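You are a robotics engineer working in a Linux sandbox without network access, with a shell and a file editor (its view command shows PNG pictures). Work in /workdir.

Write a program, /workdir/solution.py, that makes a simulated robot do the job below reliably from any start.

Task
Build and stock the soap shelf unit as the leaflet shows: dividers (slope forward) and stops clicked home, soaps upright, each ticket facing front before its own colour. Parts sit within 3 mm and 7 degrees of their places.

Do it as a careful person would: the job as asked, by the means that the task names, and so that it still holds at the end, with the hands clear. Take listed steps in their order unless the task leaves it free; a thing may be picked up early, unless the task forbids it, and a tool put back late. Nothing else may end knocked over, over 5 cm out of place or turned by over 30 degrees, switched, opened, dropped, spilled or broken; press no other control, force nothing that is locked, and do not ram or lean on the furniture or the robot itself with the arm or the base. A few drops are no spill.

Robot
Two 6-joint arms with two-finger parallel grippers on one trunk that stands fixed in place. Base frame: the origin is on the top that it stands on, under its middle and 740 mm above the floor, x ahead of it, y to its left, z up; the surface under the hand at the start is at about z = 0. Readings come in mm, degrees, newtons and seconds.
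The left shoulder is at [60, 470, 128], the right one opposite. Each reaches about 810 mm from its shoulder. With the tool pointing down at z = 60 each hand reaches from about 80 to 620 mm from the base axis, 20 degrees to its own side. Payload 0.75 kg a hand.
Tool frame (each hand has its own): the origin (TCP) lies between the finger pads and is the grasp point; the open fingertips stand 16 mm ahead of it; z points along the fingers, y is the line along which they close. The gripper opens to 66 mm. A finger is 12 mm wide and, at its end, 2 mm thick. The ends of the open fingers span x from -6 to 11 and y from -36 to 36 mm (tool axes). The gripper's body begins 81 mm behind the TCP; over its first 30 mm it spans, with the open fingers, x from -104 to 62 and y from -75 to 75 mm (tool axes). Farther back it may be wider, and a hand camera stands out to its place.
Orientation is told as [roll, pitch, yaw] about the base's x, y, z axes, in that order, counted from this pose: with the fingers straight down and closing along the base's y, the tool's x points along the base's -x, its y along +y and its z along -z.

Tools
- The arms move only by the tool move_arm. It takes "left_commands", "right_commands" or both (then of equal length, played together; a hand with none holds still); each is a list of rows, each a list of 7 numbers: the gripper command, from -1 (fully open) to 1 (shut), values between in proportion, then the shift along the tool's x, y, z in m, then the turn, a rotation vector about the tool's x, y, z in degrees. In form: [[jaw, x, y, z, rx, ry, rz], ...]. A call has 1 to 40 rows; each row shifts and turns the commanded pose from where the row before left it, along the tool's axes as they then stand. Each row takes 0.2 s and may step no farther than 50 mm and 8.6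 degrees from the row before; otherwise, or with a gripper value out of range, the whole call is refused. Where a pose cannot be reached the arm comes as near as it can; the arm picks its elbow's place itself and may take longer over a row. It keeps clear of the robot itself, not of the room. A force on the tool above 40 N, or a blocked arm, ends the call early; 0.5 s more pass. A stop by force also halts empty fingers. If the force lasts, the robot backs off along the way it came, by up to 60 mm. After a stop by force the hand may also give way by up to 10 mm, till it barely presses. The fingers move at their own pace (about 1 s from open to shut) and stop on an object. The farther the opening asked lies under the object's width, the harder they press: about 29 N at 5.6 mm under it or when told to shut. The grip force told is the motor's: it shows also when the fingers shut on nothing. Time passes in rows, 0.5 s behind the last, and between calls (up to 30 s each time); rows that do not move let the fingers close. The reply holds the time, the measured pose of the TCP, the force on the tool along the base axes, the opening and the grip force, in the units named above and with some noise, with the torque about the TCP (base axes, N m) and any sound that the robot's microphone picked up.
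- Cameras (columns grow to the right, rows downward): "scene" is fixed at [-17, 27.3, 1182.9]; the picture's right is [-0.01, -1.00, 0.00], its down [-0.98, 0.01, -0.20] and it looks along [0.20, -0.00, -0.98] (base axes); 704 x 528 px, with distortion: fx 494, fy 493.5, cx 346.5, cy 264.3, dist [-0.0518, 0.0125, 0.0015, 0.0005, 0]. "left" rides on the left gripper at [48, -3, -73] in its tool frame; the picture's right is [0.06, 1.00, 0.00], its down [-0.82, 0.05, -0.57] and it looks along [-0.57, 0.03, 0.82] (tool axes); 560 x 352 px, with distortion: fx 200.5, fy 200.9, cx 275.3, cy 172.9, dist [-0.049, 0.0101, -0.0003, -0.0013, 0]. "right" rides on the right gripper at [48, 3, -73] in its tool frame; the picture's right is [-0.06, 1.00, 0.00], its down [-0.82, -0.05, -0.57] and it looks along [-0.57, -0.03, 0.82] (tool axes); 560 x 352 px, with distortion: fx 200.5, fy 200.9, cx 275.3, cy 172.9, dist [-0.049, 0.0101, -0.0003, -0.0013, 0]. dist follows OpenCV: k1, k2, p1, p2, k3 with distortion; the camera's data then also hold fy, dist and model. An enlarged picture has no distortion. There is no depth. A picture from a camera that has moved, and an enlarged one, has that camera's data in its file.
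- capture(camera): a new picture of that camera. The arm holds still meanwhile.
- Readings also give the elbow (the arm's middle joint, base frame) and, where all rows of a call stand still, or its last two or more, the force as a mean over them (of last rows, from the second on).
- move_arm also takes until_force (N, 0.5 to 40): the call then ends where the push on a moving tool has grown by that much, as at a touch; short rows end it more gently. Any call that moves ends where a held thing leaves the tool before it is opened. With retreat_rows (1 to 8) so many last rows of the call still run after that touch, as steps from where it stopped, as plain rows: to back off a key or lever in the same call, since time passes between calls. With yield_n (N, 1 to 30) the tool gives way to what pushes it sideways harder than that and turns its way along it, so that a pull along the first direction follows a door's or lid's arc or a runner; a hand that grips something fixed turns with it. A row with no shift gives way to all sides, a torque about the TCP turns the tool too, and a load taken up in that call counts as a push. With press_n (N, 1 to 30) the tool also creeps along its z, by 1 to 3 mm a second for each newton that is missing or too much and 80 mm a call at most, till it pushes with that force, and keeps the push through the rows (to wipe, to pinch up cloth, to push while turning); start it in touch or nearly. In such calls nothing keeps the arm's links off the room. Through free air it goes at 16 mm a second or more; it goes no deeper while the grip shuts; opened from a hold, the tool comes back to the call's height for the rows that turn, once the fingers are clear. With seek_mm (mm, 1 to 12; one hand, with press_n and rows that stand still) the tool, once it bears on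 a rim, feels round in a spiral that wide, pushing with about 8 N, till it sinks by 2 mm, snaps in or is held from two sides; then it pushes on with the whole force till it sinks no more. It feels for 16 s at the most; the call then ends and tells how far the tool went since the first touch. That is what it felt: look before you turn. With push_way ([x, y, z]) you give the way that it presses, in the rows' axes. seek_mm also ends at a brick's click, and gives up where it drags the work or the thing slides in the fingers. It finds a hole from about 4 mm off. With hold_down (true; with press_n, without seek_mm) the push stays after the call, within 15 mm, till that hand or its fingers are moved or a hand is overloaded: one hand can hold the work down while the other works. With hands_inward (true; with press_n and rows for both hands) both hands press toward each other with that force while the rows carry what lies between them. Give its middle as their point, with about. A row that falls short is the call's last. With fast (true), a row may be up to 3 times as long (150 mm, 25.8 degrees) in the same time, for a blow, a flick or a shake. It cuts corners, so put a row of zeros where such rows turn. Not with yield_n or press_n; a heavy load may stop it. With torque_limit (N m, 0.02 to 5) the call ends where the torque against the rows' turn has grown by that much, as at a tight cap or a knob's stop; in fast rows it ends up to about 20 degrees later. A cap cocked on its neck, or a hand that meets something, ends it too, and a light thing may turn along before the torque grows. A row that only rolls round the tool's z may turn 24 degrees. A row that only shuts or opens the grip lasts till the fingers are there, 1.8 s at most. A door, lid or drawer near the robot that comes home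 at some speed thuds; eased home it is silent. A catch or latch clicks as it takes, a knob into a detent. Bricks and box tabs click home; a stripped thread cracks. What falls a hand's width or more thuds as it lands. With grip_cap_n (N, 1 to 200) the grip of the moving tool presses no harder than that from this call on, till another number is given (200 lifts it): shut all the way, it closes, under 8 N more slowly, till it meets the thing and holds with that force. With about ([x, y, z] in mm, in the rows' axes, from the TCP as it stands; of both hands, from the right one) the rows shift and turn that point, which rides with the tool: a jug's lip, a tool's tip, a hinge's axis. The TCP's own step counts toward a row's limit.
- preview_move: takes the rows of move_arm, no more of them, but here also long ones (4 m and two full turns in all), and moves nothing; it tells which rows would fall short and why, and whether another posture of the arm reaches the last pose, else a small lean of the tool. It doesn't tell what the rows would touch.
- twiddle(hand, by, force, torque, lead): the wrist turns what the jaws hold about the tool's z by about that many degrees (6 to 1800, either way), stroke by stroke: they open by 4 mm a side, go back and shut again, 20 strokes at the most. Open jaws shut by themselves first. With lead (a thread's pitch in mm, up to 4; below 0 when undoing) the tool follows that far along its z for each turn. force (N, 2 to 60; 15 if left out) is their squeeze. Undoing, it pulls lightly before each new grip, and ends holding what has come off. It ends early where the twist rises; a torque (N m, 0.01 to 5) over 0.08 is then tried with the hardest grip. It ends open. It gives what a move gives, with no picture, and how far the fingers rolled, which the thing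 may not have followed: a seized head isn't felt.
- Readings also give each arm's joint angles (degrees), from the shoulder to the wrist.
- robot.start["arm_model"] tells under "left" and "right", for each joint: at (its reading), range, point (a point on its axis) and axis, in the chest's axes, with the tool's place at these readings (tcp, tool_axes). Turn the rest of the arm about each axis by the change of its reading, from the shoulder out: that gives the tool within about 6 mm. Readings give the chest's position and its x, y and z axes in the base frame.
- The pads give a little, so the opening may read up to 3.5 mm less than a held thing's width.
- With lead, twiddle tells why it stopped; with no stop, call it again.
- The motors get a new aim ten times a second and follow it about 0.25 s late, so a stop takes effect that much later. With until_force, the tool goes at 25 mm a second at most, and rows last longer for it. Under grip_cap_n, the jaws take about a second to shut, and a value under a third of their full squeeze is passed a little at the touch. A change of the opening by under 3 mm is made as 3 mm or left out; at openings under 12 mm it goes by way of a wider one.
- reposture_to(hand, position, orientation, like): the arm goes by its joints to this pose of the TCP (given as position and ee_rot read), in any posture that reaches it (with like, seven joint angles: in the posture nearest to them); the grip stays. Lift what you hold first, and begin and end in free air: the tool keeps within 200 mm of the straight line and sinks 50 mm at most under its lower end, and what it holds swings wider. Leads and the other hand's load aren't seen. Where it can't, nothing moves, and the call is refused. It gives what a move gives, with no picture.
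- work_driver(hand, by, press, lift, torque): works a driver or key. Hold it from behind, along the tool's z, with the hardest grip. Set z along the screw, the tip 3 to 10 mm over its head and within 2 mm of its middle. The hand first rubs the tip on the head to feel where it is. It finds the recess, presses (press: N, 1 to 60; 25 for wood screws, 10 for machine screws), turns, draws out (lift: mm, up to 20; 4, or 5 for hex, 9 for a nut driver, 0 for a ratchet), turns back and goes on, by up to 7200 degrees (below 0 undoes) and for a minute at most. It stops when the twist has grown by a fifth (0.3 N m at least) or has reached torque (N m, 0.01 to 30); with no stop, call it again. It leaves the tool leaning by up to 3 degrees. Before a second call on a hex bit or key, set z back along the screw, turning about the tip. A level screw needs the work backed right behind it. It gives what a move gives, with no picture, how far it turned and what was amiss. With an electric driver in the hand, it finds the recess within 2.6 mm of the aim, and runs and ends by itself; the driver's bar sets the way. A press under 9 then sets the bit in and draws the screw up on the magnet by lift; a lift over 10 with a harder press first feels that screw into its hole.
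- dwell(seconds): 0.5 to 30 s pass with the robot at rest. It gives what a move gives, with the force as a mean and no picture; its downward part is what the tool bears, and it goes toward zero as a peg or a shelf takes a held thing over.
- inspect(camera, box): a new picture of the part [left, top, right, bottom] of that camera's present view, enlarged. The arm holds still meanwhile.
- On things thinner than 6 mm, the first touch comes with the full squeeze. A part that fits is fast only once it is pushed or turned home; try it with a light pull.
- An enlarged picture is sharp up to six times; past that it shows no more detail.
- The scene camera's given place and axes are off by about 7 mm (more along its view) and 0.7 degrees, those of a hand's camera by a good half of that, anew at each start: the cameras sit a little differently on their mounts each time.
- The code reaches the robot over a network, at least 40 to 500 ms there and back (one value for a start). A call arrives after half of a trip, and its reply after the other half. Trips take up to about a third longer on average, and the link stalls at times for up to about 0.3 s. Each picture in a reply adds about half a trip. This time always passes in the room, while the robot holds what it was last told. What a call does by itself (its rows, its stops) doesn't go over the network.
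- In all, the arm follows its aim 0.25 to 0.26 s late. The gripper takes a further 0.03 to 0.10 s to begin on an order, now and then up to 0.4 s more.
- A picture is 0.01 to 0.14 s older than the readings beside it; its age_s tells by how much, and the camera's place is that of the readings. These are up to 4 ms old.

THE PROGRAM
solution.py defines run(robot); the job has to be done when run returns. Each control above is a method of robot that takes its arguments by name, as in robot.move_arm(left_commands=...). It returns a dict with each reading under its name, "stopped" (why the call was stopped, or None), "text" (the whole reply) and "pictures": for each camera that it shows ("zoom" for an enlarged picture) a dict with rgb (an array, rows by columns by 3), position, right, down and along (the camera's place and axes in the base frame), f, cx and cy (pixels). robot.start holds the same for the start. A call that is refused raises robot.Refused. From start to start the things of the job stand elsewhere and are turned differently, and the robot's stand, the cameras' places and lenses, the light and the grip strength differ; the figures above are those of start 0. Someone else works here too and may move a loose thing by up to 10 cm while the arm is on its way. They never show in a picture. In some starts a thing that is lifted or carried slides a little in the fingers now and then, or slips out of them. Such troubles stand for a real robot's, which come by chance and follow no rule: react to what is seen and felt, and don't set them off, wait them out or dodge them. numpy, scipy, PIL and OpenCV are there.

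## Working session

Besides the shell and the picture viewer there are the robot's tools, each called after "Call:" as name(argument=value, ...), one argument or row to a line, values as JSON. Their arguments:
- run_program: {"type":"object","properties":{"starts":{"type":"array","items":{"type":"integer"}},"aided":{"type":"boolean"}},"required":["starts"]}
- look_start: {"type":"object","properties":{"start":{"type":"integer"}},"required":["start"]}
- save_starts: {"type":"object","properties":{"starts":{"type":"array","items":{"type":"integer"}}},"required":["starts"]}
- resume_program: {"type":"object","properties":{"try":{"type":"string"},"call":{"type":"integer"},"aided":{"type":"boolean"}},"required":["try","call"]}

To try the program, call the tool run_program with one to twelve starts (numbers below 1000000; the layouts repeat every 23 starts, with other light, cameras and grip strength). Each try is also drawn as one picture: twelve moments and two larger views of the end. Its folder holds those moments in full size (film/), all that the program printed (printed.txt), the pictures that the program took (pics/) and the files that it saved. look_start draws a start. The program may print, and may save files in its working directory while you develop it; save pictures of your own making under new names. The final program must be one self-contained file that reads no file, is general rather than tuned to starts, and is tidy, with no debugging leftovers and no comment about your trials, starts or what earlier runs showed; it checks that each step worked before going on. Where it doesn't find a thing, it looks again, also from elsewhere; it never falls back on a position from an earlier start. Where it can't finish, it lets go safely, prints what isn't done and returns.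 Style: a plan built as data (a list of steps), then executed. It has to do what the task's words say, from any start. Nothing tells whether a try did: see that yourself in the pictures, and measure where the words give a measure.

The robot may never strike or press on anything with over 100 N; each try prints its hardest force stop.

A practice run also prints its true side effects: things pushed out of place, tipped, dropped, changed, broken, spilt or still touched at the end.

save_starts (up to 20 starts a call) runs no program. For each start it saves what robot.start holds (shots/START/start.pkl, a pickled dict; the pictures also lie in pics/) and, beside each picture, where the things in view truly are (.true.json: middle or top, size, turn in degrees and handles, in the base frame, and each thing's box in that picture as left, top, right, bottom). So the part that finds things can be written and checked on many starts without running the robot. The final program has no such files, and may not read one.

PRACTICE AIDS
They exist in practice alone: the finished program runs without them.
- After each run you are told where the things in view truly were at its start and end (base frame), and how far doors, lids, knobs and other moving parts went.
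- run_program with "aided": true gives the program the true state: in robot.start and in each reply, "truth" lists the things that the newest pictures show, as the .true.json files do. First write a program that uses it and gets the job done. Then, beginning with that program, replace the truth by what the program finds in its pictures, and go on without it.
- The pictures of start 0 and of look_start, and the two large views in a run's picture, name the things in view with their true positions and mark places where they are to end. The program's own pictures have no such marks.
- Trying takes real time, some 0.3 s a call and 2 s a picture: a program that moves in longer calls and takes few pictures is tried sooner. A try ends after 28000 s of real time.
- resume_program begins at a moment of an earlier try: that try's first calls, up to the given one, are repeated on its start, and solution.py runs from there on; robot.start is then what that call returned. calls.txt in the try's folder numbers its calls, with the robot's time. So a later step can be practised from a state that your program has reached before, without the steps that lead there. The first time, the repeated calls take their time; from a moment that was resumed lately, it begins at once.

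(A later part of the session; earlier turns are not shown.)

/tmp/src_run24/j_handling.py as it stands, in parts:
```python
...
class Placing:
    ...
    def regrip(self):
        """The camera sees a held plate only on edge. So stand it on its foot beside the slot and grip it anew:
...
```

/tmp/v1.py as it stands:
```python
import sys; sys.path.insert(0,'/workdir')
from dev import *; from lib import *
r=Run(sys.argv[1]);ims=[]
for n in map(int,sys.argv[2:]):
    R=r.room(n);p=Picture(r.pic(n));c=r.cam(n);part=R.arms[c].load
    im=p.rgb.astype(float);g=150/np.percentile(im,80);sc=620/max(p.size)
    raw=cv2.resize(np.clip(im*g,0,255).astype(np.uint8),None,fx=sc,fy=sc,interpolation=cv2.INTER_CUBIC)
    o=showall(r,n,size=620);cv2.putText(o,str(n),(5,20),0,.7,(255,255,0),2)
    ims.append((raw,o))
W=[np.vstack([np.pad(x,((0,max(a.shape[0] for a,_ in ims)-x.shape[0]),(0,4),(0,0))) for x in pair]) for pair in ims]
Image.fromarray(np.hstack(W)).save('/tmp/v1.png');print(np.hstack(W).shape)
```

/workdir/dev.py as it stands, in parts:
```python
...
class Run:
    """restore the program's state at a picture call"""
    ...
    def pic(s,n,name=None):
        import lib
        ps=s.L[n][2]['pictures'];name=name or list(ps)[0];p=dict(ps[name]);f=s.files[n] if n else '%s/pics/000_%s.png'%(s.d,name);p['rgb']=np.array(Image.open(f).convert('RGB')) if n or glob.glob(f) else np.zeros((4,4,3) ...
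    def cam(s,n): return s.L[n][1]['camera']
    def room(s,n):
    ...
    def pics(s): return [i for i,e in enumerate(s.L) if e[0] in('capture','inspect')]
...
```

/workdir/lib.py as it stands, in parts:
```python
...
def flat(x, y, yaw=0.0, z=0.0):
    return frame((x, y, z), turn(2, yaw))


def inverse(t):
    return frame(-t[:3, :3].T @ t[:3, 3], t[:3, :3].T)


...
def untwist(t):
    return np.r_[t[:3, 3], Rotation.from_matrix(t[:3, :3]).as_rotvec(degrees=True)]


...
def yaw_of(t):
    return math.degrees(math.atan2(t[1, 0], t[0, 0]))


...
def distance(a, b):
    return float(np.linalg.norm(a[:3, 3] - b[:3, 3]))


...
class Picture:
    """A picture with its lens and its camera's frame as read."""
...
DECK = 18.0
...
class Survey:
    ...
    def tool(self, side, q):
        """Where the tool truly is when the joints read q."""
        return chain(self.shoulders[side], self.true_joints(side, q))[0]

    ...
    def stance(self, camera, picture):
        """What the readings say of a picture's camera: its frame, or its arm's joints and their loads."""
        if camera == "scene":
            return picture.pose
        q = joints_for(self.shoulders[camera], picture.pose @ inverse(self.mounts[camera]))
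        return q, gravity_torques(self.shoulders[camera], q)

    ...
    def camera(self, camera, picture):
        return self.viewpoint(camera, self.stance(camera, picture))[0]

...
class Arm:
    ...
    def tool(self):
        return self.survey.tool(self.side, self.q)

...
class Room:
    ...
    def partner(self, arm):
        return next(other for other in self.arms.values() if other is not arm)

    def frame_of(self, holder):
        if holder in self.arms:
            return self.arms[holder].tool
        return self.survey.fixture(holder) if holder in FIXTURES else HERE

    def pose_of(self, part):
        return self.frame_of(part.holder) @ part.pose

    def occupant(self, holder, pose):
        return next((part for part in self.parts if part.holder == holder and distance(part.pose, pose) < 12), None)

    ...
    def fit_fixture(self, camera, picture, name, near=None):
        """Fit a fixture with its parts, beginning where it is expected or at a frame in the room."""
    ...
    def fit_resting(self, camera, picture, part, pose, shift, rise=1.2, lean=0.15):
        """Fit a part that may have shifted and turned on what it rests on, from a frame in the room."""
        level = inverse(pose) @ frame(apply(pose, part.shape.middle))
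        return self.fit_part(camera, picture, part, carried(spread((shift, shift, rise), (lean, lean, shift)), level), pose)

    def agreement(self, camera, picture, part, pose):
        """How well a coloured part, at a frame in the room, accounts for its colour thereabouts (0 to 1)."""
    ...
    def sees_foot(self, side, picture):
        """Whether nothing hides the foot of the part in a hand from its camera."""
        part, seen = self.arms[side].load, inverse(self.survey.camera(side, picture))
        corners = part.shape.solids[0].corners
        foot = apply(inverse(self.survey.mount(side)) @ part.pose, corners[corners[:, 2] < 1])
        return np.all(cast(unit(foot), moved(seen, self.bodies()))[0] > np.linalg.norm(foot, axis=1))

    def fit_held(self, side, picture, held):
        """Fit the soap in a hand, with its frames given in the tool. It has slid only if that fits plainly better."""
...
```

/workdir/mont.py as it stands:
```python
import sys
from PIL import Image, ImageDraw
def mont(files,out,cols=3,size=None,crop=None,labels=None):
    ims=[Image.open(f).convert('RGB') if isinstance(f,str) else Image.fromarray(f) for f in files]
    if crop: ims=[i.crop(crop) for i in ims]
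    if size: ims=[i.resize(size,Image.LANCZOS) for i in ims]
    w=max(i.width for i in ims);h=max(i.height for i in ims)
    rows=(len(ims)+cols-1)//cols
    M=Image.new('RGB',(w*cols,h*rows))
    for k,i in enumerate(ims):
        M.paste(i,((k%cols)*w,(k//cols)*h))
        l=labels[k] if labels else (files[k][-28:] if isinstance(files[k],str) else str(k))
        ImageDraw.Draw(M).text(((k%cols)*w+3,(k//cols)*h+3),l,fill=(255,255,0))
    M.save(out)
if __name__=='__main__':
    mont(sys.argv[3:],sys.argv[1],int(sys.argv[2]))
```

```bash
cd /workdir && sed -n '/STEP back orange/,$p' runs/026_start57/log.txt | grep -v "soaps" | cut -c1-150 | head -48; python3 /tmp/v1.py 026_start57 558 562 568 570 572 2>&1 | tail -2; python3 - <<'E'
import sys; sys.path.insert(0,'/workdir')
from dev import *
r=Run('026_start57');print([(n,r.L[n][0],r.cam(n)) for n in r.pics() if 545<n<592])
E
```

```text
 544   944 STEP back orange soap
 546   951 HOP right table [  51.7 -116.3] -> base [ 16.7 -64. ] 54/17/-0 yaw 0 0.73
 547   958   travel [ 1.6  2.1  2.5  0.4 -0.2  0.1]
 548   958   part soap [3.1 0.8 1.6 0.  0.2 0.1] 281 0.96 0.94 
 549   960   go [ 0.1  0.8 -0.4  0.  -0.2  0.1]
 550   960   part soap [0.1 0.1 1.4 0.  0.2 0. ] 244 0.95 0.92 
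 550   960   settle 0 [-0.2  0.6 -0.2  0.  -0.2  0.1] -> [-0.2  0.6 -0.2  0.  -0.2  0.1]
 551   962   go [ 0.5  0.5 -0.3 -0.1 -0.2 -0.1]
 552   962   part soap [-0.3  0.1  1.3  0.   0.2  0.3] 300 0.98 0.94 
 552   962   settle 0 [-0.2  0.3 -0.5 -0.2 -0.2  0.1] -> [-0.2  0.3 -0.5 -0.2 -0.2  0.1]
 555   967   jaw 0 53.80 9.50 [ 0.2  0.1 -0.1 -0.1  0.1  0. ]
 556   969   go [ 0.1 -0.7 -0.3 -0.2 -0.1  0. ]
 556   969   held [-0.2  0.  -0.1  0.   0.   0. ]
 557   974   travel [-0.7  0.4  0.4  0.1  0.  -0.1]
 558   974   fit right base [-0.1 -0.4  0.  -0.1  0.4  0.1] 712 0.66
 559   974   hold 53.8 soap [ 0.1  1.1 -0.3  0.1 -0.1 -0.2] 87 0.21 
 560   978   go [-1.1 -0.9 -6.9 -0.6  0.5  0. ]
 561   978   fit right base [ 0.1 -0.3  0.1 -0.1  0.   0. ] 1289 0.76
 566   985   settle 5 [-0.9 -1.2 -6.7 -0.7  0.1 -0.1] -> [ 0.4 -1.3 -3.4  0.4 -0.2  0.1]
 567   987   go [ 2.1 -2.4 -3.3 -0.3 -0.3  0. ]
 568   987   fit right base [-0.1  0.2 -0.1 -0.1  0.1  0.1] 1006 0.63
 569   990   go [ 2.6 -2.8 -3.6 -0.5  0.1 -0.2]
 570   990   fit right base [-0.1  0.6 -0.1  0.   0.   0. ] 626 0.45
 571   992   go [ 4.9 -2.6 -1.1 -0.2 -0.3 -0.1]
 572   992   fit right base [ 0.   0.2 -0.2  0.   0.   0.1] 287 0.27
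 572   992 TROUBLE lower_soap the base is not where it was
 572   992 RECOVER
 573   994   jaw 0 53.80 9.70 [ 0.5  0.1  1.6  0.1  0.1 -0.1]
 576  1000   fit scene base [-0.1  0.2  1.1 -0.1  0.4 -0.2] 2040 0.52
 578  1000   fit scene rack [-1.2 -0.3 -0.2 -0.1 -0.2 -0.2] 531 0.93
 579  1000 ONWARD right -> base [ 16.7 -64. ]
 580  1010   travel [ 2.9 -0.1  4.7  0.5 -0.6 -0.1]
 581  1010   fit right base [-0.1 -0.9  0.3  0.   0.2  0.2] 327 0.29
 581  1010 TROUBLE carry_out the base is not where it was
 581  1010 RECOVER
 582  1012   jaw 0 53.80 9.20 [ 0.3 -0.4  0.5  0.   0.   0.1]
 585  1016   fit scene base [-0.3 -0.1  0.4 -0.1  0.4  0. ] 2087 0.53
 587  1016   fit scene rack [ 0.   0.  -0.2 -0.1 -0.2  0. ] 528 0.93
 588  1016 ONWARD right -> table [135.  60.]
 589  1028   travel [ 2.1  1.2  3.7  0.6 -0.2 -0.3]
 591  1028   hold 53.8 soap [-0.1  0.3 -0.1  0.   0.1 -0.1] 13 0.05 
 591  1028   hold 53.8 soap [-62.1   0.   42.1   0.   68.    0. ] 2 0.01 
 591  1028 TROUBLE carry_out a soap has swivelled in the fingers
 591  1028 RECOVER
 592  1031   jaw 0 53.80 9.30 [ 0.3  0.5 -0.1  0.1 -0.1  0. ]
 595  1038   fit scene base [-0.3  0.   0.2 -0.1  0.4  0. ] 2102 0.54
 597  1038   fit scene rack [ 0.   0.  -0.3 -0.1 -0.2  0. ] 533 0.94
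 598  1038 ONWARD right -> table [160. -60.]
                    ~^^^^^^^^^^
TypeError: 'NoneType' object is not subscriptable
[(546, 'capture', 'scene'), (548, 'capture', 'right'), (550, 'capture', 'right'), (552, 'capture', 'right'), (558, 'capture', 'right'), (559, 'inspect', 'right'), (561, 'capture', 'right'), (568, 'capture', 'right'), (570, 'capture', 'right'), (572, 'capture', 'right'), (575, 'capture', 'scene'), (576, 'inspect', 'scene'), (577, 'capture', 'scene'), (578, 'inspect', 'scene'), (579, 'capture', 'scene'), (581, 'capture', 'right'), (584, 'capture', 'scene'), (585, 'inspect', 'scene'), (586, 'capture', 'scene'), (587, 'inspect', 'scene'), (588, 'capture', 'scene'), (590, 'capture', 'right'), (591, 'inspect', 'right')]
```

```bash
cd /workdir && python3 /tmp/v1.py 026_start57 558 568 572 2>&1 | tail -2
```

```text
(780, 1872, 3)
```

View /tmp/v1.png

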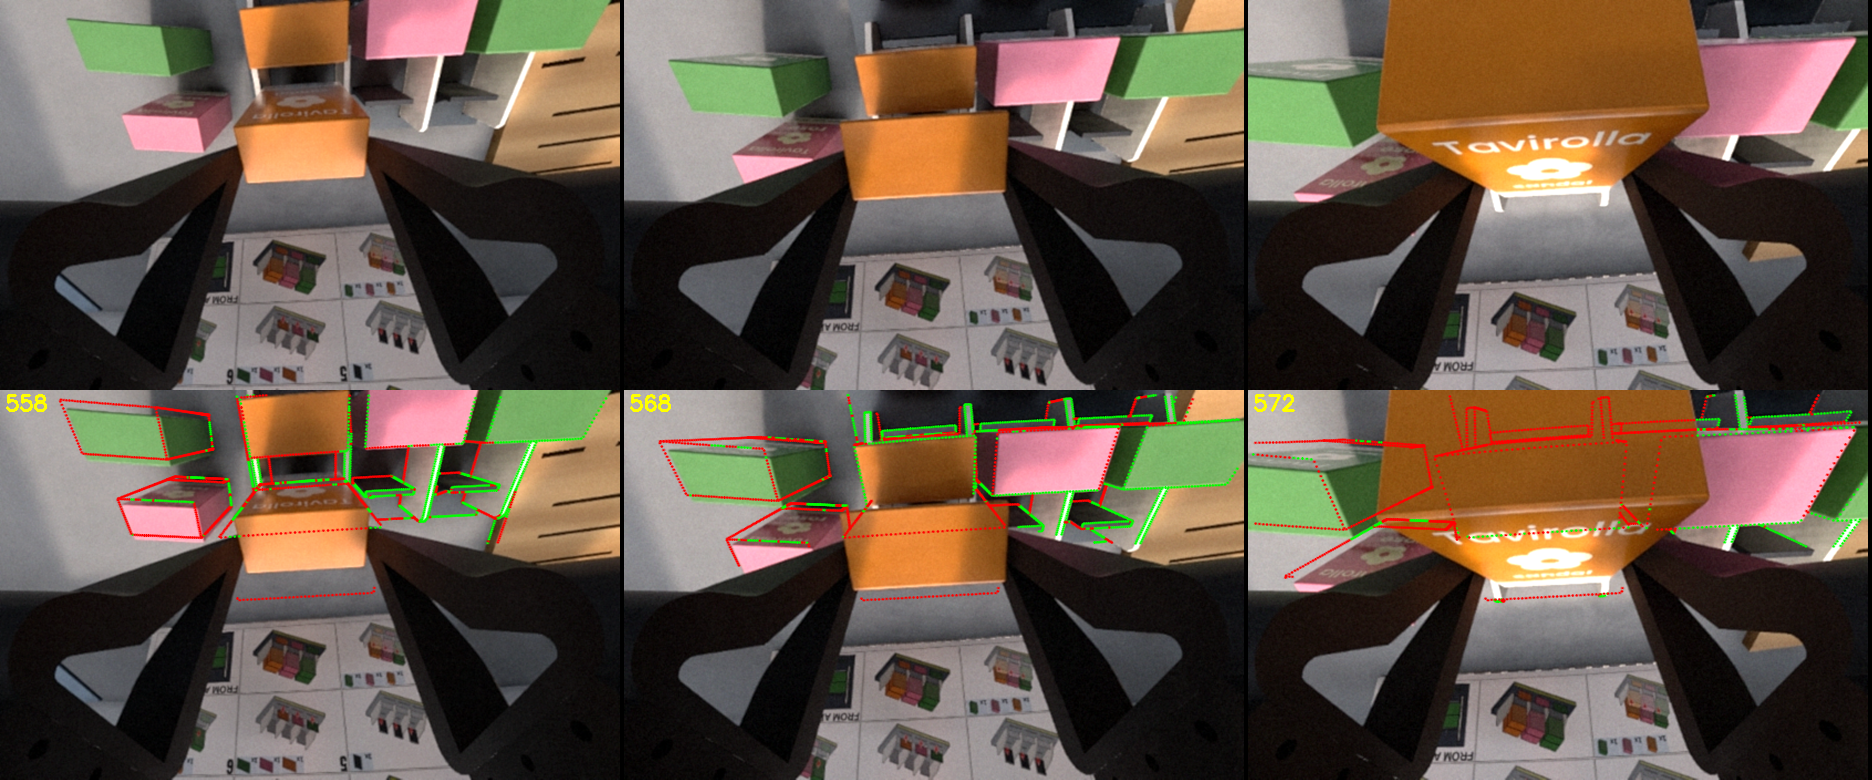

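```bash
cd /workdir; cat > /tmp/x4.py <<'E'
import sys; sys.path.insert(0,'/workdir')
from dev import *; from lib import *
r=Run(sys.argv[1]);x,y=float(sys.argv[2]),float(sys.argv[3])
for n in r.pics():
    c=r.cam(n)
    if n<int(sys.argv[4]) or n>int(sys.argv[5]) or c=='scene' or r.L[n][0]!='capture': continue
    R=r.room(n);part=R.occupant('base',flat(x,y,0,DECK))
    if not part: continue
    p=Picture(r.pic(n));R.arms[c].q=R.survey.stance(c,p)[0]
    if distance(R.arms[c].tool,R.frame_of('base'))>230: continue
    g=R.fit_fixture(c,p,'base');B=R.survey.camera(c,p)@g.pose
    f=R.fit_resting(c,p,part,B@part.pose,1.5,rise=0.3)
    q=inverse(B)@f.pose
    print(n,c,(inverse(B)@R.arms[c].tool)[:3,3].round(),'soap',(q[:2,3]-(x,y)).round(1),round(yaw_of(q),1),f.seen,round(f.share,2))
E
python3 /tmp/x4.py 026_start69 -12 -64 388 556; grep -E "STEP|HOP" runs/026_start69/log.txt | sed -n '/STEP front orange/,$p' | head -20
```

```text
391 right [ -9. -62. 133.] soap [ 0.2 -0.2] 179.2 180 0.94
405 right [ -4.  62. 163.] soap [ 0.1 -0.2] 179.1 167 0.96
408 right [ -4.  63. 153.] soap [ 0.1 -0.3] 179.1 169 0.97
411 right [ -4.  63. 134.] soap [ 0.1 -0.3] 179.1 164 0.98
413 right [ -4.  64. 110.] soap [ 0.1 -0.2] 179.1 96 1.0
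415 right [-9. 65. 97.] soap [ 0.2 -0.3] 178.9 36 1.0
420 right [-10.  65. 132.] soap [ 0.1 -0.3] 179.3 165 0.98
424 right [125. -36. 124.] soap [ 0.  -0.3] 179.2 113 0.77
426 right [132. -34. 109.] soap [-0.5 -0.2] -179.1 61 0.81
428 right [132. -33.  78.] soap [ 0.1 -0.3] 179.2 16 1.0
436 right [ -6.   6. 163.] soap [ 0.2 -0.1] 179.3 44 1.0
439 right [ -7.   2. 152.] soap [ 0.3 -0.1] 179.4 45 0.98
443 right [ -7.   3. 136.] soap [ 0.4 -0.1] 179.5 43 1.0
445 right [ -8.   3. 113.] soap [ 0.3 -0.1] 179.4 40 1.0
447 right [-12.   2.  98.] soap [ 0.2 -0.2] 179.2 40 1.0
452 right [-13.   1. 137.] soap [ 0.4 -0.1] 179.5 46 1.0
467 right [ 33. -64. 168.] soap [ 0.2 -0.2] 179.3 104 1.0
470 right [ 17. -64. 154.] soap [ 0.1 -0.2] 179.6 139 0.71
474 right [ 16. -63. 140.] soap [-0.3 -0.2] -179.8 138 0.79
476 right [ 17. -63. 121.] soap [-0.1  2.7] -179.9 149 0.8
478 right [ 17. -63. 101.] soap [-0.2  2.8] -180.0 171 0.8
484 right [ 16. -63. 138.] soap [0.  2.8] -179.7 146 0.9
499 right [ 32.  65. 167.] soap [-0.1  2.8] 180.0 111 0.98
502 right [ 18.  64. 154.] soap [-0.1  2.7] -179.9 153 0.62
505 right [ 17.  64. 141.] soap [0.  2.8] 179.8 130 0.59
507 right [ 18.  64. 122.] soap [1.2 2.6] -177.2 53 0.62
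509 right [ 18.  66. 101.] soap [-0.1  2.6] 180.0 48 0.62
515 right [ 18.  66. 140.] soap [0.  2.8] 179.7 132 0.55
532 right [ 35.  -1. 177.] soap [-0.1  2.5] 179.9 122 1.0
535 right [ 19.  -1. 167.] soap [-0.1  2.6] -179.8 113 1.0
538 right [ 19.  -1. 152.] soap [-0.2  2.6] -180.0 121 1.0
540 right [ 20.  -0. 133.] soap [-0.   2.7] 179.9 119 0.9
542 right [ 20.  -1. 111.] soap [-0.1  2.8] -180.0 116 0.91
548 right [ 20.  -2. 138.] soap [-0.1  2.8] -180.0 120 0.92
550 right [ 28. -35. 144.] soap [-0.   2.8] 180.0 104 0.79
552 right [ 30.  36. 146.] soap [-0.1  3. ] -179.9 112 1.0
 363   566 STEP front orange soap
 365   572 HOP right table [ 399.1 -503. ] -> base [-12. -64.] 54/17/-0 yaw 180 0.11
 391   606 STEP END front orange soap
 391   606 STEP front green soap
 393   611 HOP right table [ 376.3 -375.2] -> base [-12.  64.] 54/17/-0 yaw 0 0.15
 420   646 STEP END front green soap
 420   646 STEP front pink soap
 422   652 HOP right table [ 405.6 -187.4] -> base [-12.   0.] 27/17/-0 yaw 90 0.78
 452   691 STEP END front pink soap
 452   691 STEP back orange soap
 454   697 HOP right table [ 287.2 -462.8] -> base [ 16.7 -64. ] 54/17/-0 yaw 180 0.46
 484   738 STEP END back orange soap
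 484   738 STEP back green soap
 486   742 HOP right table [ 259.9 -370.3] -> base [16.7 64. ] 54/17/-0 yaw 0 0.18
 515   781 STEP END back green soap
 515   781 STEP back pink soap
 517   786 HOP right table [ 174.3 -406.2] -> base [16.7  0. ] 54/6/-10 yaw 0 8.18
 548   827 STEP END back pink soap
 552   833 STEP front orange soap
 608   838 STEP front orange soap
```

```bash
cd /workdir && sed -n '/STEP back pink/,$p' runs/026_start41/log.txt | grep -v "soaps\|  fit " | cut -c1-130 | head -40; echo; grep -E "HOP|seat|ACROSS|TROUBLE|ONWARD" runs/026_start63/log.txt | grep -B2 -A2 "seat False" | cut -c1-130
```

```text
 755  1211 STEP back pink soap
 757  1217 HOP right table [ 473.3 -294.8] -> base [16.7  0. ] 54/6/10 yaw 0 6.42
 758  1222   travel [-2.9  0.7 -1.2  0.1 -0.1  0. ]
 759  1222   part soap [ 2.5 -2.6 -0.5  0.   0.  -0.3] 342 0.99 0.97 
 760  1224   go [-0.4  0.5 -0.2 -0.1 -0.1  0.2]
 761  1224   part soap [-0.2 -0.1 -0.7  0.   0.  -0.1] 341 0.99 0.99 
 761  1224   settle 0 [-0.7 -0.1  0.5 -0.2 -0.1  0.1] -> [-0.7 -0.1  0.5 -0.2 -0.1  0.1]
 762  1226   go [-0.2  0.3 -0.4 -0.1  0.2 -0.2]
 763  1226   part soap [ 0.3  0.3 -0.8  0.   0.   0. ] 325 0.99 0.97 
 763  1226   settle 0 [-0.6  0.1 -0.2 -0.1  0.2 -0.2] -> [-0.6  0.1 -0.2 -0.1  0.2 -0.2]
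 766  1231   jaw 0 53.80 9.30 [-0.7  0.4 -0.1 -0.1 -0.2  0. ]
 767  1232   go [-0.8 -0.3  1.1  0.   0.  -0.1]
 767  1232   held [-1.4  0.  -0.3  0.   0.5  0. ]
 768  1238   travel [-0.8  1.1  2.2  0.2 -0.1 -0.2]
 770  1238   hold 53.8 soap [ 0.1  0.3  0.4  0.  -0.1 -0.3] 244 0.72 
 771  1241   go [-0.7  0.3  3.9 -0.1 -0.1  0.1]
 774  1243   settle 2 [-1.   0.   4.1 -0.1 -0.2  0.1] -> [-0.5  0.1  0.5 -0.3 -0.1 -0.1]
 775  1245   go [-0.3 -0.1 -0.8 -0.2 -0.1 -0.1]
 777  1248   go [ 0.5 -1.  -1.4 -0.3  0.2  0. ]
 779  1250   go [-0.5 -1.5 -1.7 -0.1 -0.1  0.2]
 783  1254   settle 3 [-0.6 -1.6 -1.3 -0.2 -0.1  0.1] -> [-0.5 -0.8  0.6  0.5 -0.3  0. ]
 784  1255   seat True (0, 0) 0.62
 785  1257   jaw 57 56.80 0.10 [-0.5  0.   0.   0.  -0.2  0. ]
 786  1258   go [-0.7 -1.3 -1.5 -0.3  0.1 -0.1]
 787  1258   part soap [ 0.   2.   0.4  0.   0.  -0.1] 100 0.87 0.75 
 787  1258   put [ 0.   2.   0.   0.   0.  -0.1]
 789  1264 HOP right base [16.7  2. ] -> base [16.7  0. ] 54/6/-0 yaw 0 39.30
 790  1272   travel [ 1.7 -4.3 -5.1 -0.3  0.3 -0.1]
 791  1272   part soap [ 0.   0.1  0.8  0.   0.  -0.2] 100 0.86 0.74 
 792  1275   go [ 0.6 -1.1 -0.5 -0.2  0.2 -0.2]
 793  1275   part soap [0.  0.  0.6 0.  0.  0. ] 98 0.84 0.67 
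 793  1275   settle 0 [ 0.5 -1.4 -0.4 -0.2  0.3 -0.2] -> [ 0.5 -1.4 -0.4 -0.2  0.3 -0.2]
 794  1277   go [ 0.5  2.  -0.5 -0.3 -0.1  0.1]
 795  1277   part soap [ 0.3 -0.1  0.1  0.   0.   0. ] 90 0.88 0.84 
 796  1278   settle 1 [ 0.5  2.2 -0.3 -0.3 -0.1  0.1] -> [ 0.2  0.7  0.3 -0.7  0.   0. ]
 799  1282   jaw 0 53.80 8.90 [ 0.  -0.5  0.2  0.1 -0.1  0. ]
 800  1284   go [-0.4 -0.9  0.2 -0.2  0.  -0.1]
 800  1284   held [0.3 0.  1.2 0.  0.  0. ]
 801  1286   !! stopped in row 7 (right hand): the held thing left the tool; the commanded pose is now the measured one None []
 801  1286 TROUBLE travel the right arm was stopped: stopped in row 7 (right hand): the held thing left the tool; the commanded po

 124   225   seat True (0, 0) -1.59
 127   228 HOP left rack [202.   0.] -> base [ 9.1 32. ] 4/22/5 yaw -90 0.66
 146   266   seat False (0, 0) 6.23
 153   275   ACROSS divider [ 0.   0.8 -4.6  1.5 -0.1  0. ] 169 0.66 0.82 from [-225.   -6.  155.] 
 163   292   seat True (0, 0) 0.69
--
 272   484   seat True (0, 0) -0.36
 275   488 HOP right rack [ 80. -64.] -> base [ 33.2 -64. ] 4/14/24 yaw 90 4.10
 298   534   seat False (0, 0) 8.80
 305   544   ACROSS back stop [ 0.7 -2.4  1.3 -2.2 -0.2  0.2] 58 0.71 0.77 from [-166.  174.  132.] 
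 313   561   seat False (0, 0) 9.81
 320   572   ACROSS back stop [ 0.6 -1.1 -0.9 -0.9 -0.4  0.2] 71 0.71 0.68 from [-158.  182.  135.] 
 327   587   seat False (0, 2) 8.47
 334   597   ACROSS back stop [ 0.5 -0.3 -0.1  0.1 -0.2  0.1] 87 0.88 0.85 from [-162.  176.  131.] 
 343   615   seat False (0, -2) 6.95
 350   626   ACROSS back stop [ 0.4  0.  -0.5  0.4 -0.2  0.2] 91 0.90 0.82 from [-161.  176.  140.] 
 358   642   seat False (1.5, 0) 7.92
 365   652   ACROSS back stop [ 0.3 -0.3  0.1  0.4 -0.1  0.2] 94 0.96 0.89 from [-162.  177.  137.] 
 373   669   seat False (-1.5, 0) 8.56
 380   680   ACROSS back stop [ 0.1 -1.6 -0.1 -1.6  0.   0.1] 91 0.92 0.87 from [-161.  176.  138.] 
 381   687 TROUBLE carry_out a back stop does not go into its place
 388   694 ONWARD right -> base [ 33.2 -64. ]
 396   714   seat False (0, 0) 8.00
 403   724   ACROSS back stop [ 0.1 -0.4 -0.1 -0.3  0.   0.1] 99 0.95 0.88 from [-161.  177.  137.] 
 410   740   seat False (0, 0) 7.67
 417   751   ACROSS back stop [ 0.1  0.1 -0.1  0.   0.1  0.1] 91 0.92 0.87 from [-158.  177.  135.] 
 424   766   seat False (0, 2) 7.63
 431   777   ACROSS back stop [ 0.1 -0.1  0.  -0.1  0.1  0.1] 104 0.94 0.87 from [-164.  179.  133.] 
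 444   799   seat False (0, -2) 0.12
 451   810   ACROSS back stop [0.2 1.7 0.4 2.1 0.  0. ] 88 0.98 0.93 from [-163.  178.  133.] 
 464   833   seat True (1.5, 0) -0.51
--
 531   947   seat True (0, 0) -0.42
 534   950 HOP right base [-57.1  64. ] -> base [-57.1 -64. ] 3/14/-0 yaw 90 0.04
 555   991   seat False (0, 0) 4.79
 562  1000   ACROSS ticket [ 0.9  0.4 -2.4  0.4 -0.2 -0.2] 83 0.95 0.84 from [145. 192. 169.] 
 570  1016   seat True (0, 0) 2.41
```

```bash
cd /workdir
cp -r src /tmp/src_run26; cat src/b_picture.py | sed -n 1,111p | grep -v '^$' | head -95; cat > /tmp/h1.py <<'E'
import sys,time,pickle,glob; sys.path.insert(0,'/workdir')
from dev import *; from lib import *
from multiprocessing import Pool
def work(run):
    r=Run(run);out=[]
    for n in r.pics():
        c=r.cam(n);S=r.L[n][3]
        if r.L[n][0]!='capture' or c=='scene' or not any(k[0]=='S' and h==c for k,h,_,_ in S['parts']): continue
        for a in S['arms'].values(): a.setdefault('parked',True)
        R=r.room(n);p=Picture(r.pic(n));arm=R.arms[c];arm.q=R.survey.stance(c,p)[0];part=arm.load
        R.partner(arm).parked=True
        t=time.time();f=R.fit_held(c,p,part.pose);t1=time.time();a=R.agreement(c,p,part,arm.tool@f.pose);t2=time.time()
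        out.append((run,n,round(R.pose_of(part)[2,3]),bool(R.sees_foot(c,p)),untwist(inverse(part.pose)@f.pose).round(1),round(f.proof,2),round(a,2),round(t1-t,2),round(t2-t1,3),int(arm.grip.width),arm.grip.depth,round(math.degrees(math.asin(-arm.grip.tool[2,0])))))
    return out
if __name__=='__main__':
    runs=[d.split('/')[-1] for d in sorted(glob.glob('/workdir/runs/02[456]_*'))]
    with Pool(2) as P: res=sum(P.map(work,runs,1),[])
    pickle.dump(res,open('/tmp/h1.pkl','wb'));print(len(res))
E
OMP_NUM_THREADS=1 timeout 570 python3 /tmp/h1.py
```

```text
# ---------------------------------------------------------------- pictures
class Picture:
    """A picture with its lens and its camera's frame as read."""
    def __init__(self, data):
        self.rgb = np.ascontiguousarray(data["rgb"], dtype=np.uint8)
        axes = np.array([data["right"], data["down"], data["along"]], float).T
        self.pose = frame(data["position"], Rotation.from_matrix(axes).as_matrix())
        self.focal = np.array([data["f"], data.get("fy", data["f"])], float)
        self.centre = np.array([data["cx"], data["cy"]], float)
        self.lens = np.array(data.get("dist", np.zeros(5)), float)
        self.size = np.array(self.rgb.shape[1::-1])
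        self.tones = tones_of(self.rgb)
    def project(self, points):
        """Pixels of points given in the camera's frame."""
        depth = np.maximum(points[..., 2], 1e-3)
        x, y = np.clip(points[..., 0] / depth, -3, 3), np.clip(points[..., 1] / depth, -3, 3)
        k1, k2, p1, p2, k3 = self.lens
        r = x * x + y * y
        swell = 1 + r * (k1 + r * (k2 + r * k3))
        bent = (x * swell + 2 * p1 * x * y + p2 * (r + 2 * x * x), y * swell + 2 * p2 * x * y + p1 * (r + 2 * y * y))
        return np.stack(bent, -1) * self.focal + self.centre
    def rays(self, pixels):
        """Directions, in the camera's frame, of pixels."""
        pixels = np.asarray(pixels, float)
        rays = np.concatenate([(pixels - self.centre) / self.focal, np.ones(pixels.shape[:-1] + (1,))], -1)
        for _ in range(8 if self.lens.any() else 0):
            rays[..., :2] += (pixels - self.project(rays)) / self.focal
        return rays
    def holds(self, pixels, margin=2.0):
        return np.all((pixels >= margin) & (pixels <= self.size - 1 - margin), -1)
    def likeness(self):
        """For each colour, how surely each pixel has it (0 to 1), with the camera's cast taken out."""
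        warm, green = (self.tones[..., i] / (self.tones[..., 0] + 5) for i in (1, 2))
        grey = (np.abs(warm) < 0.35) & (np.abs(green) < 0.12)
        if grey.mean() > 0.1:
            warm, green = warm - np.median(warm[grey]), green - np.median(green[grey])
        level = 1 - ramp(np.abs(green), 0.1, 0.2)
        return {"green": ramp(green - 0.3 * np.abs(warm), 0.05, 0.2), "pink": ramp(-green - 0.12 * np.abs(warm), 0.04, 0.14),
                "orange": ramp(warm, 0.3, 0.6) * level, "wood": ramp(warm, 0.15, 0.35) * level}
    def glare(self):
        """How surely each pixel is too bright to have a colour (0 to 1)."""
        return ramp(self.tones[..., 0] / np.percentile(self.tones[..., 0], 70), 1.2, 1.5)
    def sample(self, pixels, image=None):
        """Values of an image (the tones by default) at pixels of any array shape."""
        image = self.tones if image is None else image
        spots = np.asarray(pixels, np.float32).reshape(-1, 2)
        padded = np.zeros((-(-len(spots) // 512) * 512 or 512, 2), np.float32)
        padded[:len(spots)] = spots
        found = cv2.remap(image, padded.reshape(-1, 512, 2), None, cv2.INTER_LINEAR, borderMode=cv2.BORDER_REPLICATE)
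        return found.reshape((-1,) + image.shape[2:])[:len(spots)].reshape(np.shape(pixels)[:-1] + image.shape[2:])
def ramp(values, zero, one):
    return np.clip((values - zero) / (one - zero), 0, 1).astype(np.float32)
def tones_of(rgb):
    """Brightness and two colour channels: warm and green."""
    r, g, b = np.moveaxis(rgb.astype(np.float32) + 4, -1, 0)
    return np.dstack([(r + g + b) / 3, r - b, g - (r + b) / 2])
@dataclass
class Grid:
    """A level grid of cells in some frame: rows run along x, columns along y."""
    low: tuple
    high: tuple
    step: float
    def points(self, z):
        x, y = (np.arange(a, b + 1e-6, self.step) for a, b in zip(self.low, self.high))
        x, y = np.meshgrid(x, y, indexing="ij")
        return np.dstack([x, y, np.full_like(x, z)])
    def place(self, row, column):
        return self.low[0] + row * self.step, self.low[1] + column * self.step
def from_above(picture, camera, grid, z, image=None):
    """The picture laid on a level plane, and the cells that it covers."""
    points = apply(inverse(camera), grid.points(z))
    pixels = picture.project(points)
    return picture.sample(pixels, image), picture.holds(pixels) & (points[..., 2] > 10)
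def best_match(image, grid, pattern, yaws, reach, within=np.inf):
    """Score and level frame at which a pattern (a function of x, y) agrees best with a laid-out image."""
    half = int(reach / grid.step)
    offsets = np.arange(-half, half + 1) * grid.step
    x, y = np.meshgrid(offsets, offsets, indexing="ij")
    padded = cv2.copyMakeBorder(image.astype(np.float32), half, half, half, half, cv2.BORDER_CONSTANT, value=0)
    outside = np.linalg.norm(grid.points(0.0), axis=-1) > within
    best = (-np.inf, None)
    for yaw in yaws:
        c, s = math.cos(math.radians(yaw)), math.sin(math.radians(yaw))
        scores = cv2.matchTemplate(padded, pattern(c * x + s * y, c * y - s * x).astype(np.float32), cv2.TM_CCORR)
        scores[outside] = -np.inf
        row, column = np.unravel_index(np.argmax(scores), scores.shape)
        if scores[row, column] > best[0]:
            best = (float(scores[row, column]), flat(*grid.place(row, column), yaw))
    return best
866
```

```bash
cd /workdir && python3 - <<'E'
import pickle,numpy as np
res=pickle.load(open('/tmp/h1.pkl','rb'))
print('time',np.mean([r[7] for r in res]),np.mean([r[8] for r in res]))
ok=[r for r in res if '026_start57' not in r[0] or r[1]<555]
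P=np.array([r[5] for r in ok]);A=np.array([r[6] for r in ok]);F=np.array([r[3] for r in ok])
print('foot seen',F.mean())
for nm,m in(('foot',F),('nofoot',~F)): print(nm,'proof pct',np.percentile(P[m],[1,5,10,25,50]),'agree',np.percentile(A[m],[1,5,10,25,50]))
for r in ok:
    if r[5]<0.5 or r[6]<0.55 or np.abs(r[4][[0,2,4]]).max()>3: print(r[0][2:],*r[1:7],*r[9:])
E
```

```text
time 0.12996535796766745 0.02175635103926097
foot seen 0.49393203883495146
foot proof pct [0.4806 0.56   0.596  0.695  0.76  ] agree [0.68000001 0.75999999 0.80000001 0.83999997 0.87      ]
nofoot proof pct [0.5216 0.68   0.716  0.82   0.91  ] agree [0.66320002 0.75       0.77999997 0.82999998 0.86000001]
4_start37 566 56 True [-0.4 -0.2 -0.3 -0.   0.3 -0.1] 0.44 0.85 54 17 0
4_start37 568 30 True [-1.4 -0.6 -0.7 -0.2  1.   0.2] 0.49 0.85 54 17 0
4_start39 484 82 True [-1.4  0.  -9.6  0.1  0.8  0.2] 0.79 0.86 54 17 0
4_start48 542 33 True [ 0.5  0.6 -4.5  0.3 -0.3  0.3] 0.75 0.86 54 17 0
4_start48 544 22 False [ 0.1  0.1 -4.3 -0.  -0.1 -0.2] 0.75 0.84 54 17 0
4_start50 626 75 False [ 5.4 -1.5  2.9 -0.1 -5.2 -0.2] 0.59 0.79 54 17 0
4_start51 531 75 False [ 0.6  0.2 -3.1  0.  -0.6  0.1] 0.96 0.89 54 17 0
4_start51 534 59 False [ 0.4  0.2 -3.2  0.  -0.5  0.1] 0.98 0.88 54 17 0
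4_start51 536 40 False [ 0.2  0.2 -3.3  0.  -0.3 -0.1] 1.0 0.87 54 17 0
4_start51 558 38 True [ 0.5  0.2 -3.6  0.  -0.2 -0.1] 0.84 0.84 54 17 5
4_start52 517 57 True [-0.5 -0.   1.2  0.   0.7  0. ] 0.48 0.86 54 17 0
4_start54 704 58 False [ 0.3 -0.1 -0.   0.  -0.1  0.1] 0.49 0.75 54 6 16
4_start54 706 39 False [ 0.2 -0.1 -0.  -0.  -0.1  0.1] 0.47 0.78 54 6 16
5_start51 663 88 True [-0.2  0.1 -5.6 -0.   0.7  0.8] 0.82 0.86 54 17 0
6_start41 565 51 True [-0.4 -0.3 -0.1 -0.1  0.2  0.4] 0.49 0.85 54 17 0
6_start41 707 38 True [ 0. -0.  0. -0. -0.  0.] 0.0 0.53 54 33 50
6_start41 710 17 True [ 0.2 -0.   0.6 -0.  -0.1  0. ] 0.03 0.53 54 33 50
6_start41 714 0 True [-0. -0. -0. -0.  0. -0.] 0.0 0.53 54 33 50
6_start55 442 85 True [ -0.3  -0.1 -13.9   0.    0.1  -0.1] 0.73 0.86 54 17 0
6_start55 445 74 True [ -0.3  -0.4 -13.7  -0.2   0.1   0.1] 0.65 0.86 54 17 0
6_start55 541 90 True [ 0.3  0.5 -3.9 -0.2  0.8 -0.3] 0.69 0.87 54 17 0
6_start61 455 77 True [-1.6  0.3 -5.8  0.1  1.8 -0.5] 0.66 0.88 54 17 0
```

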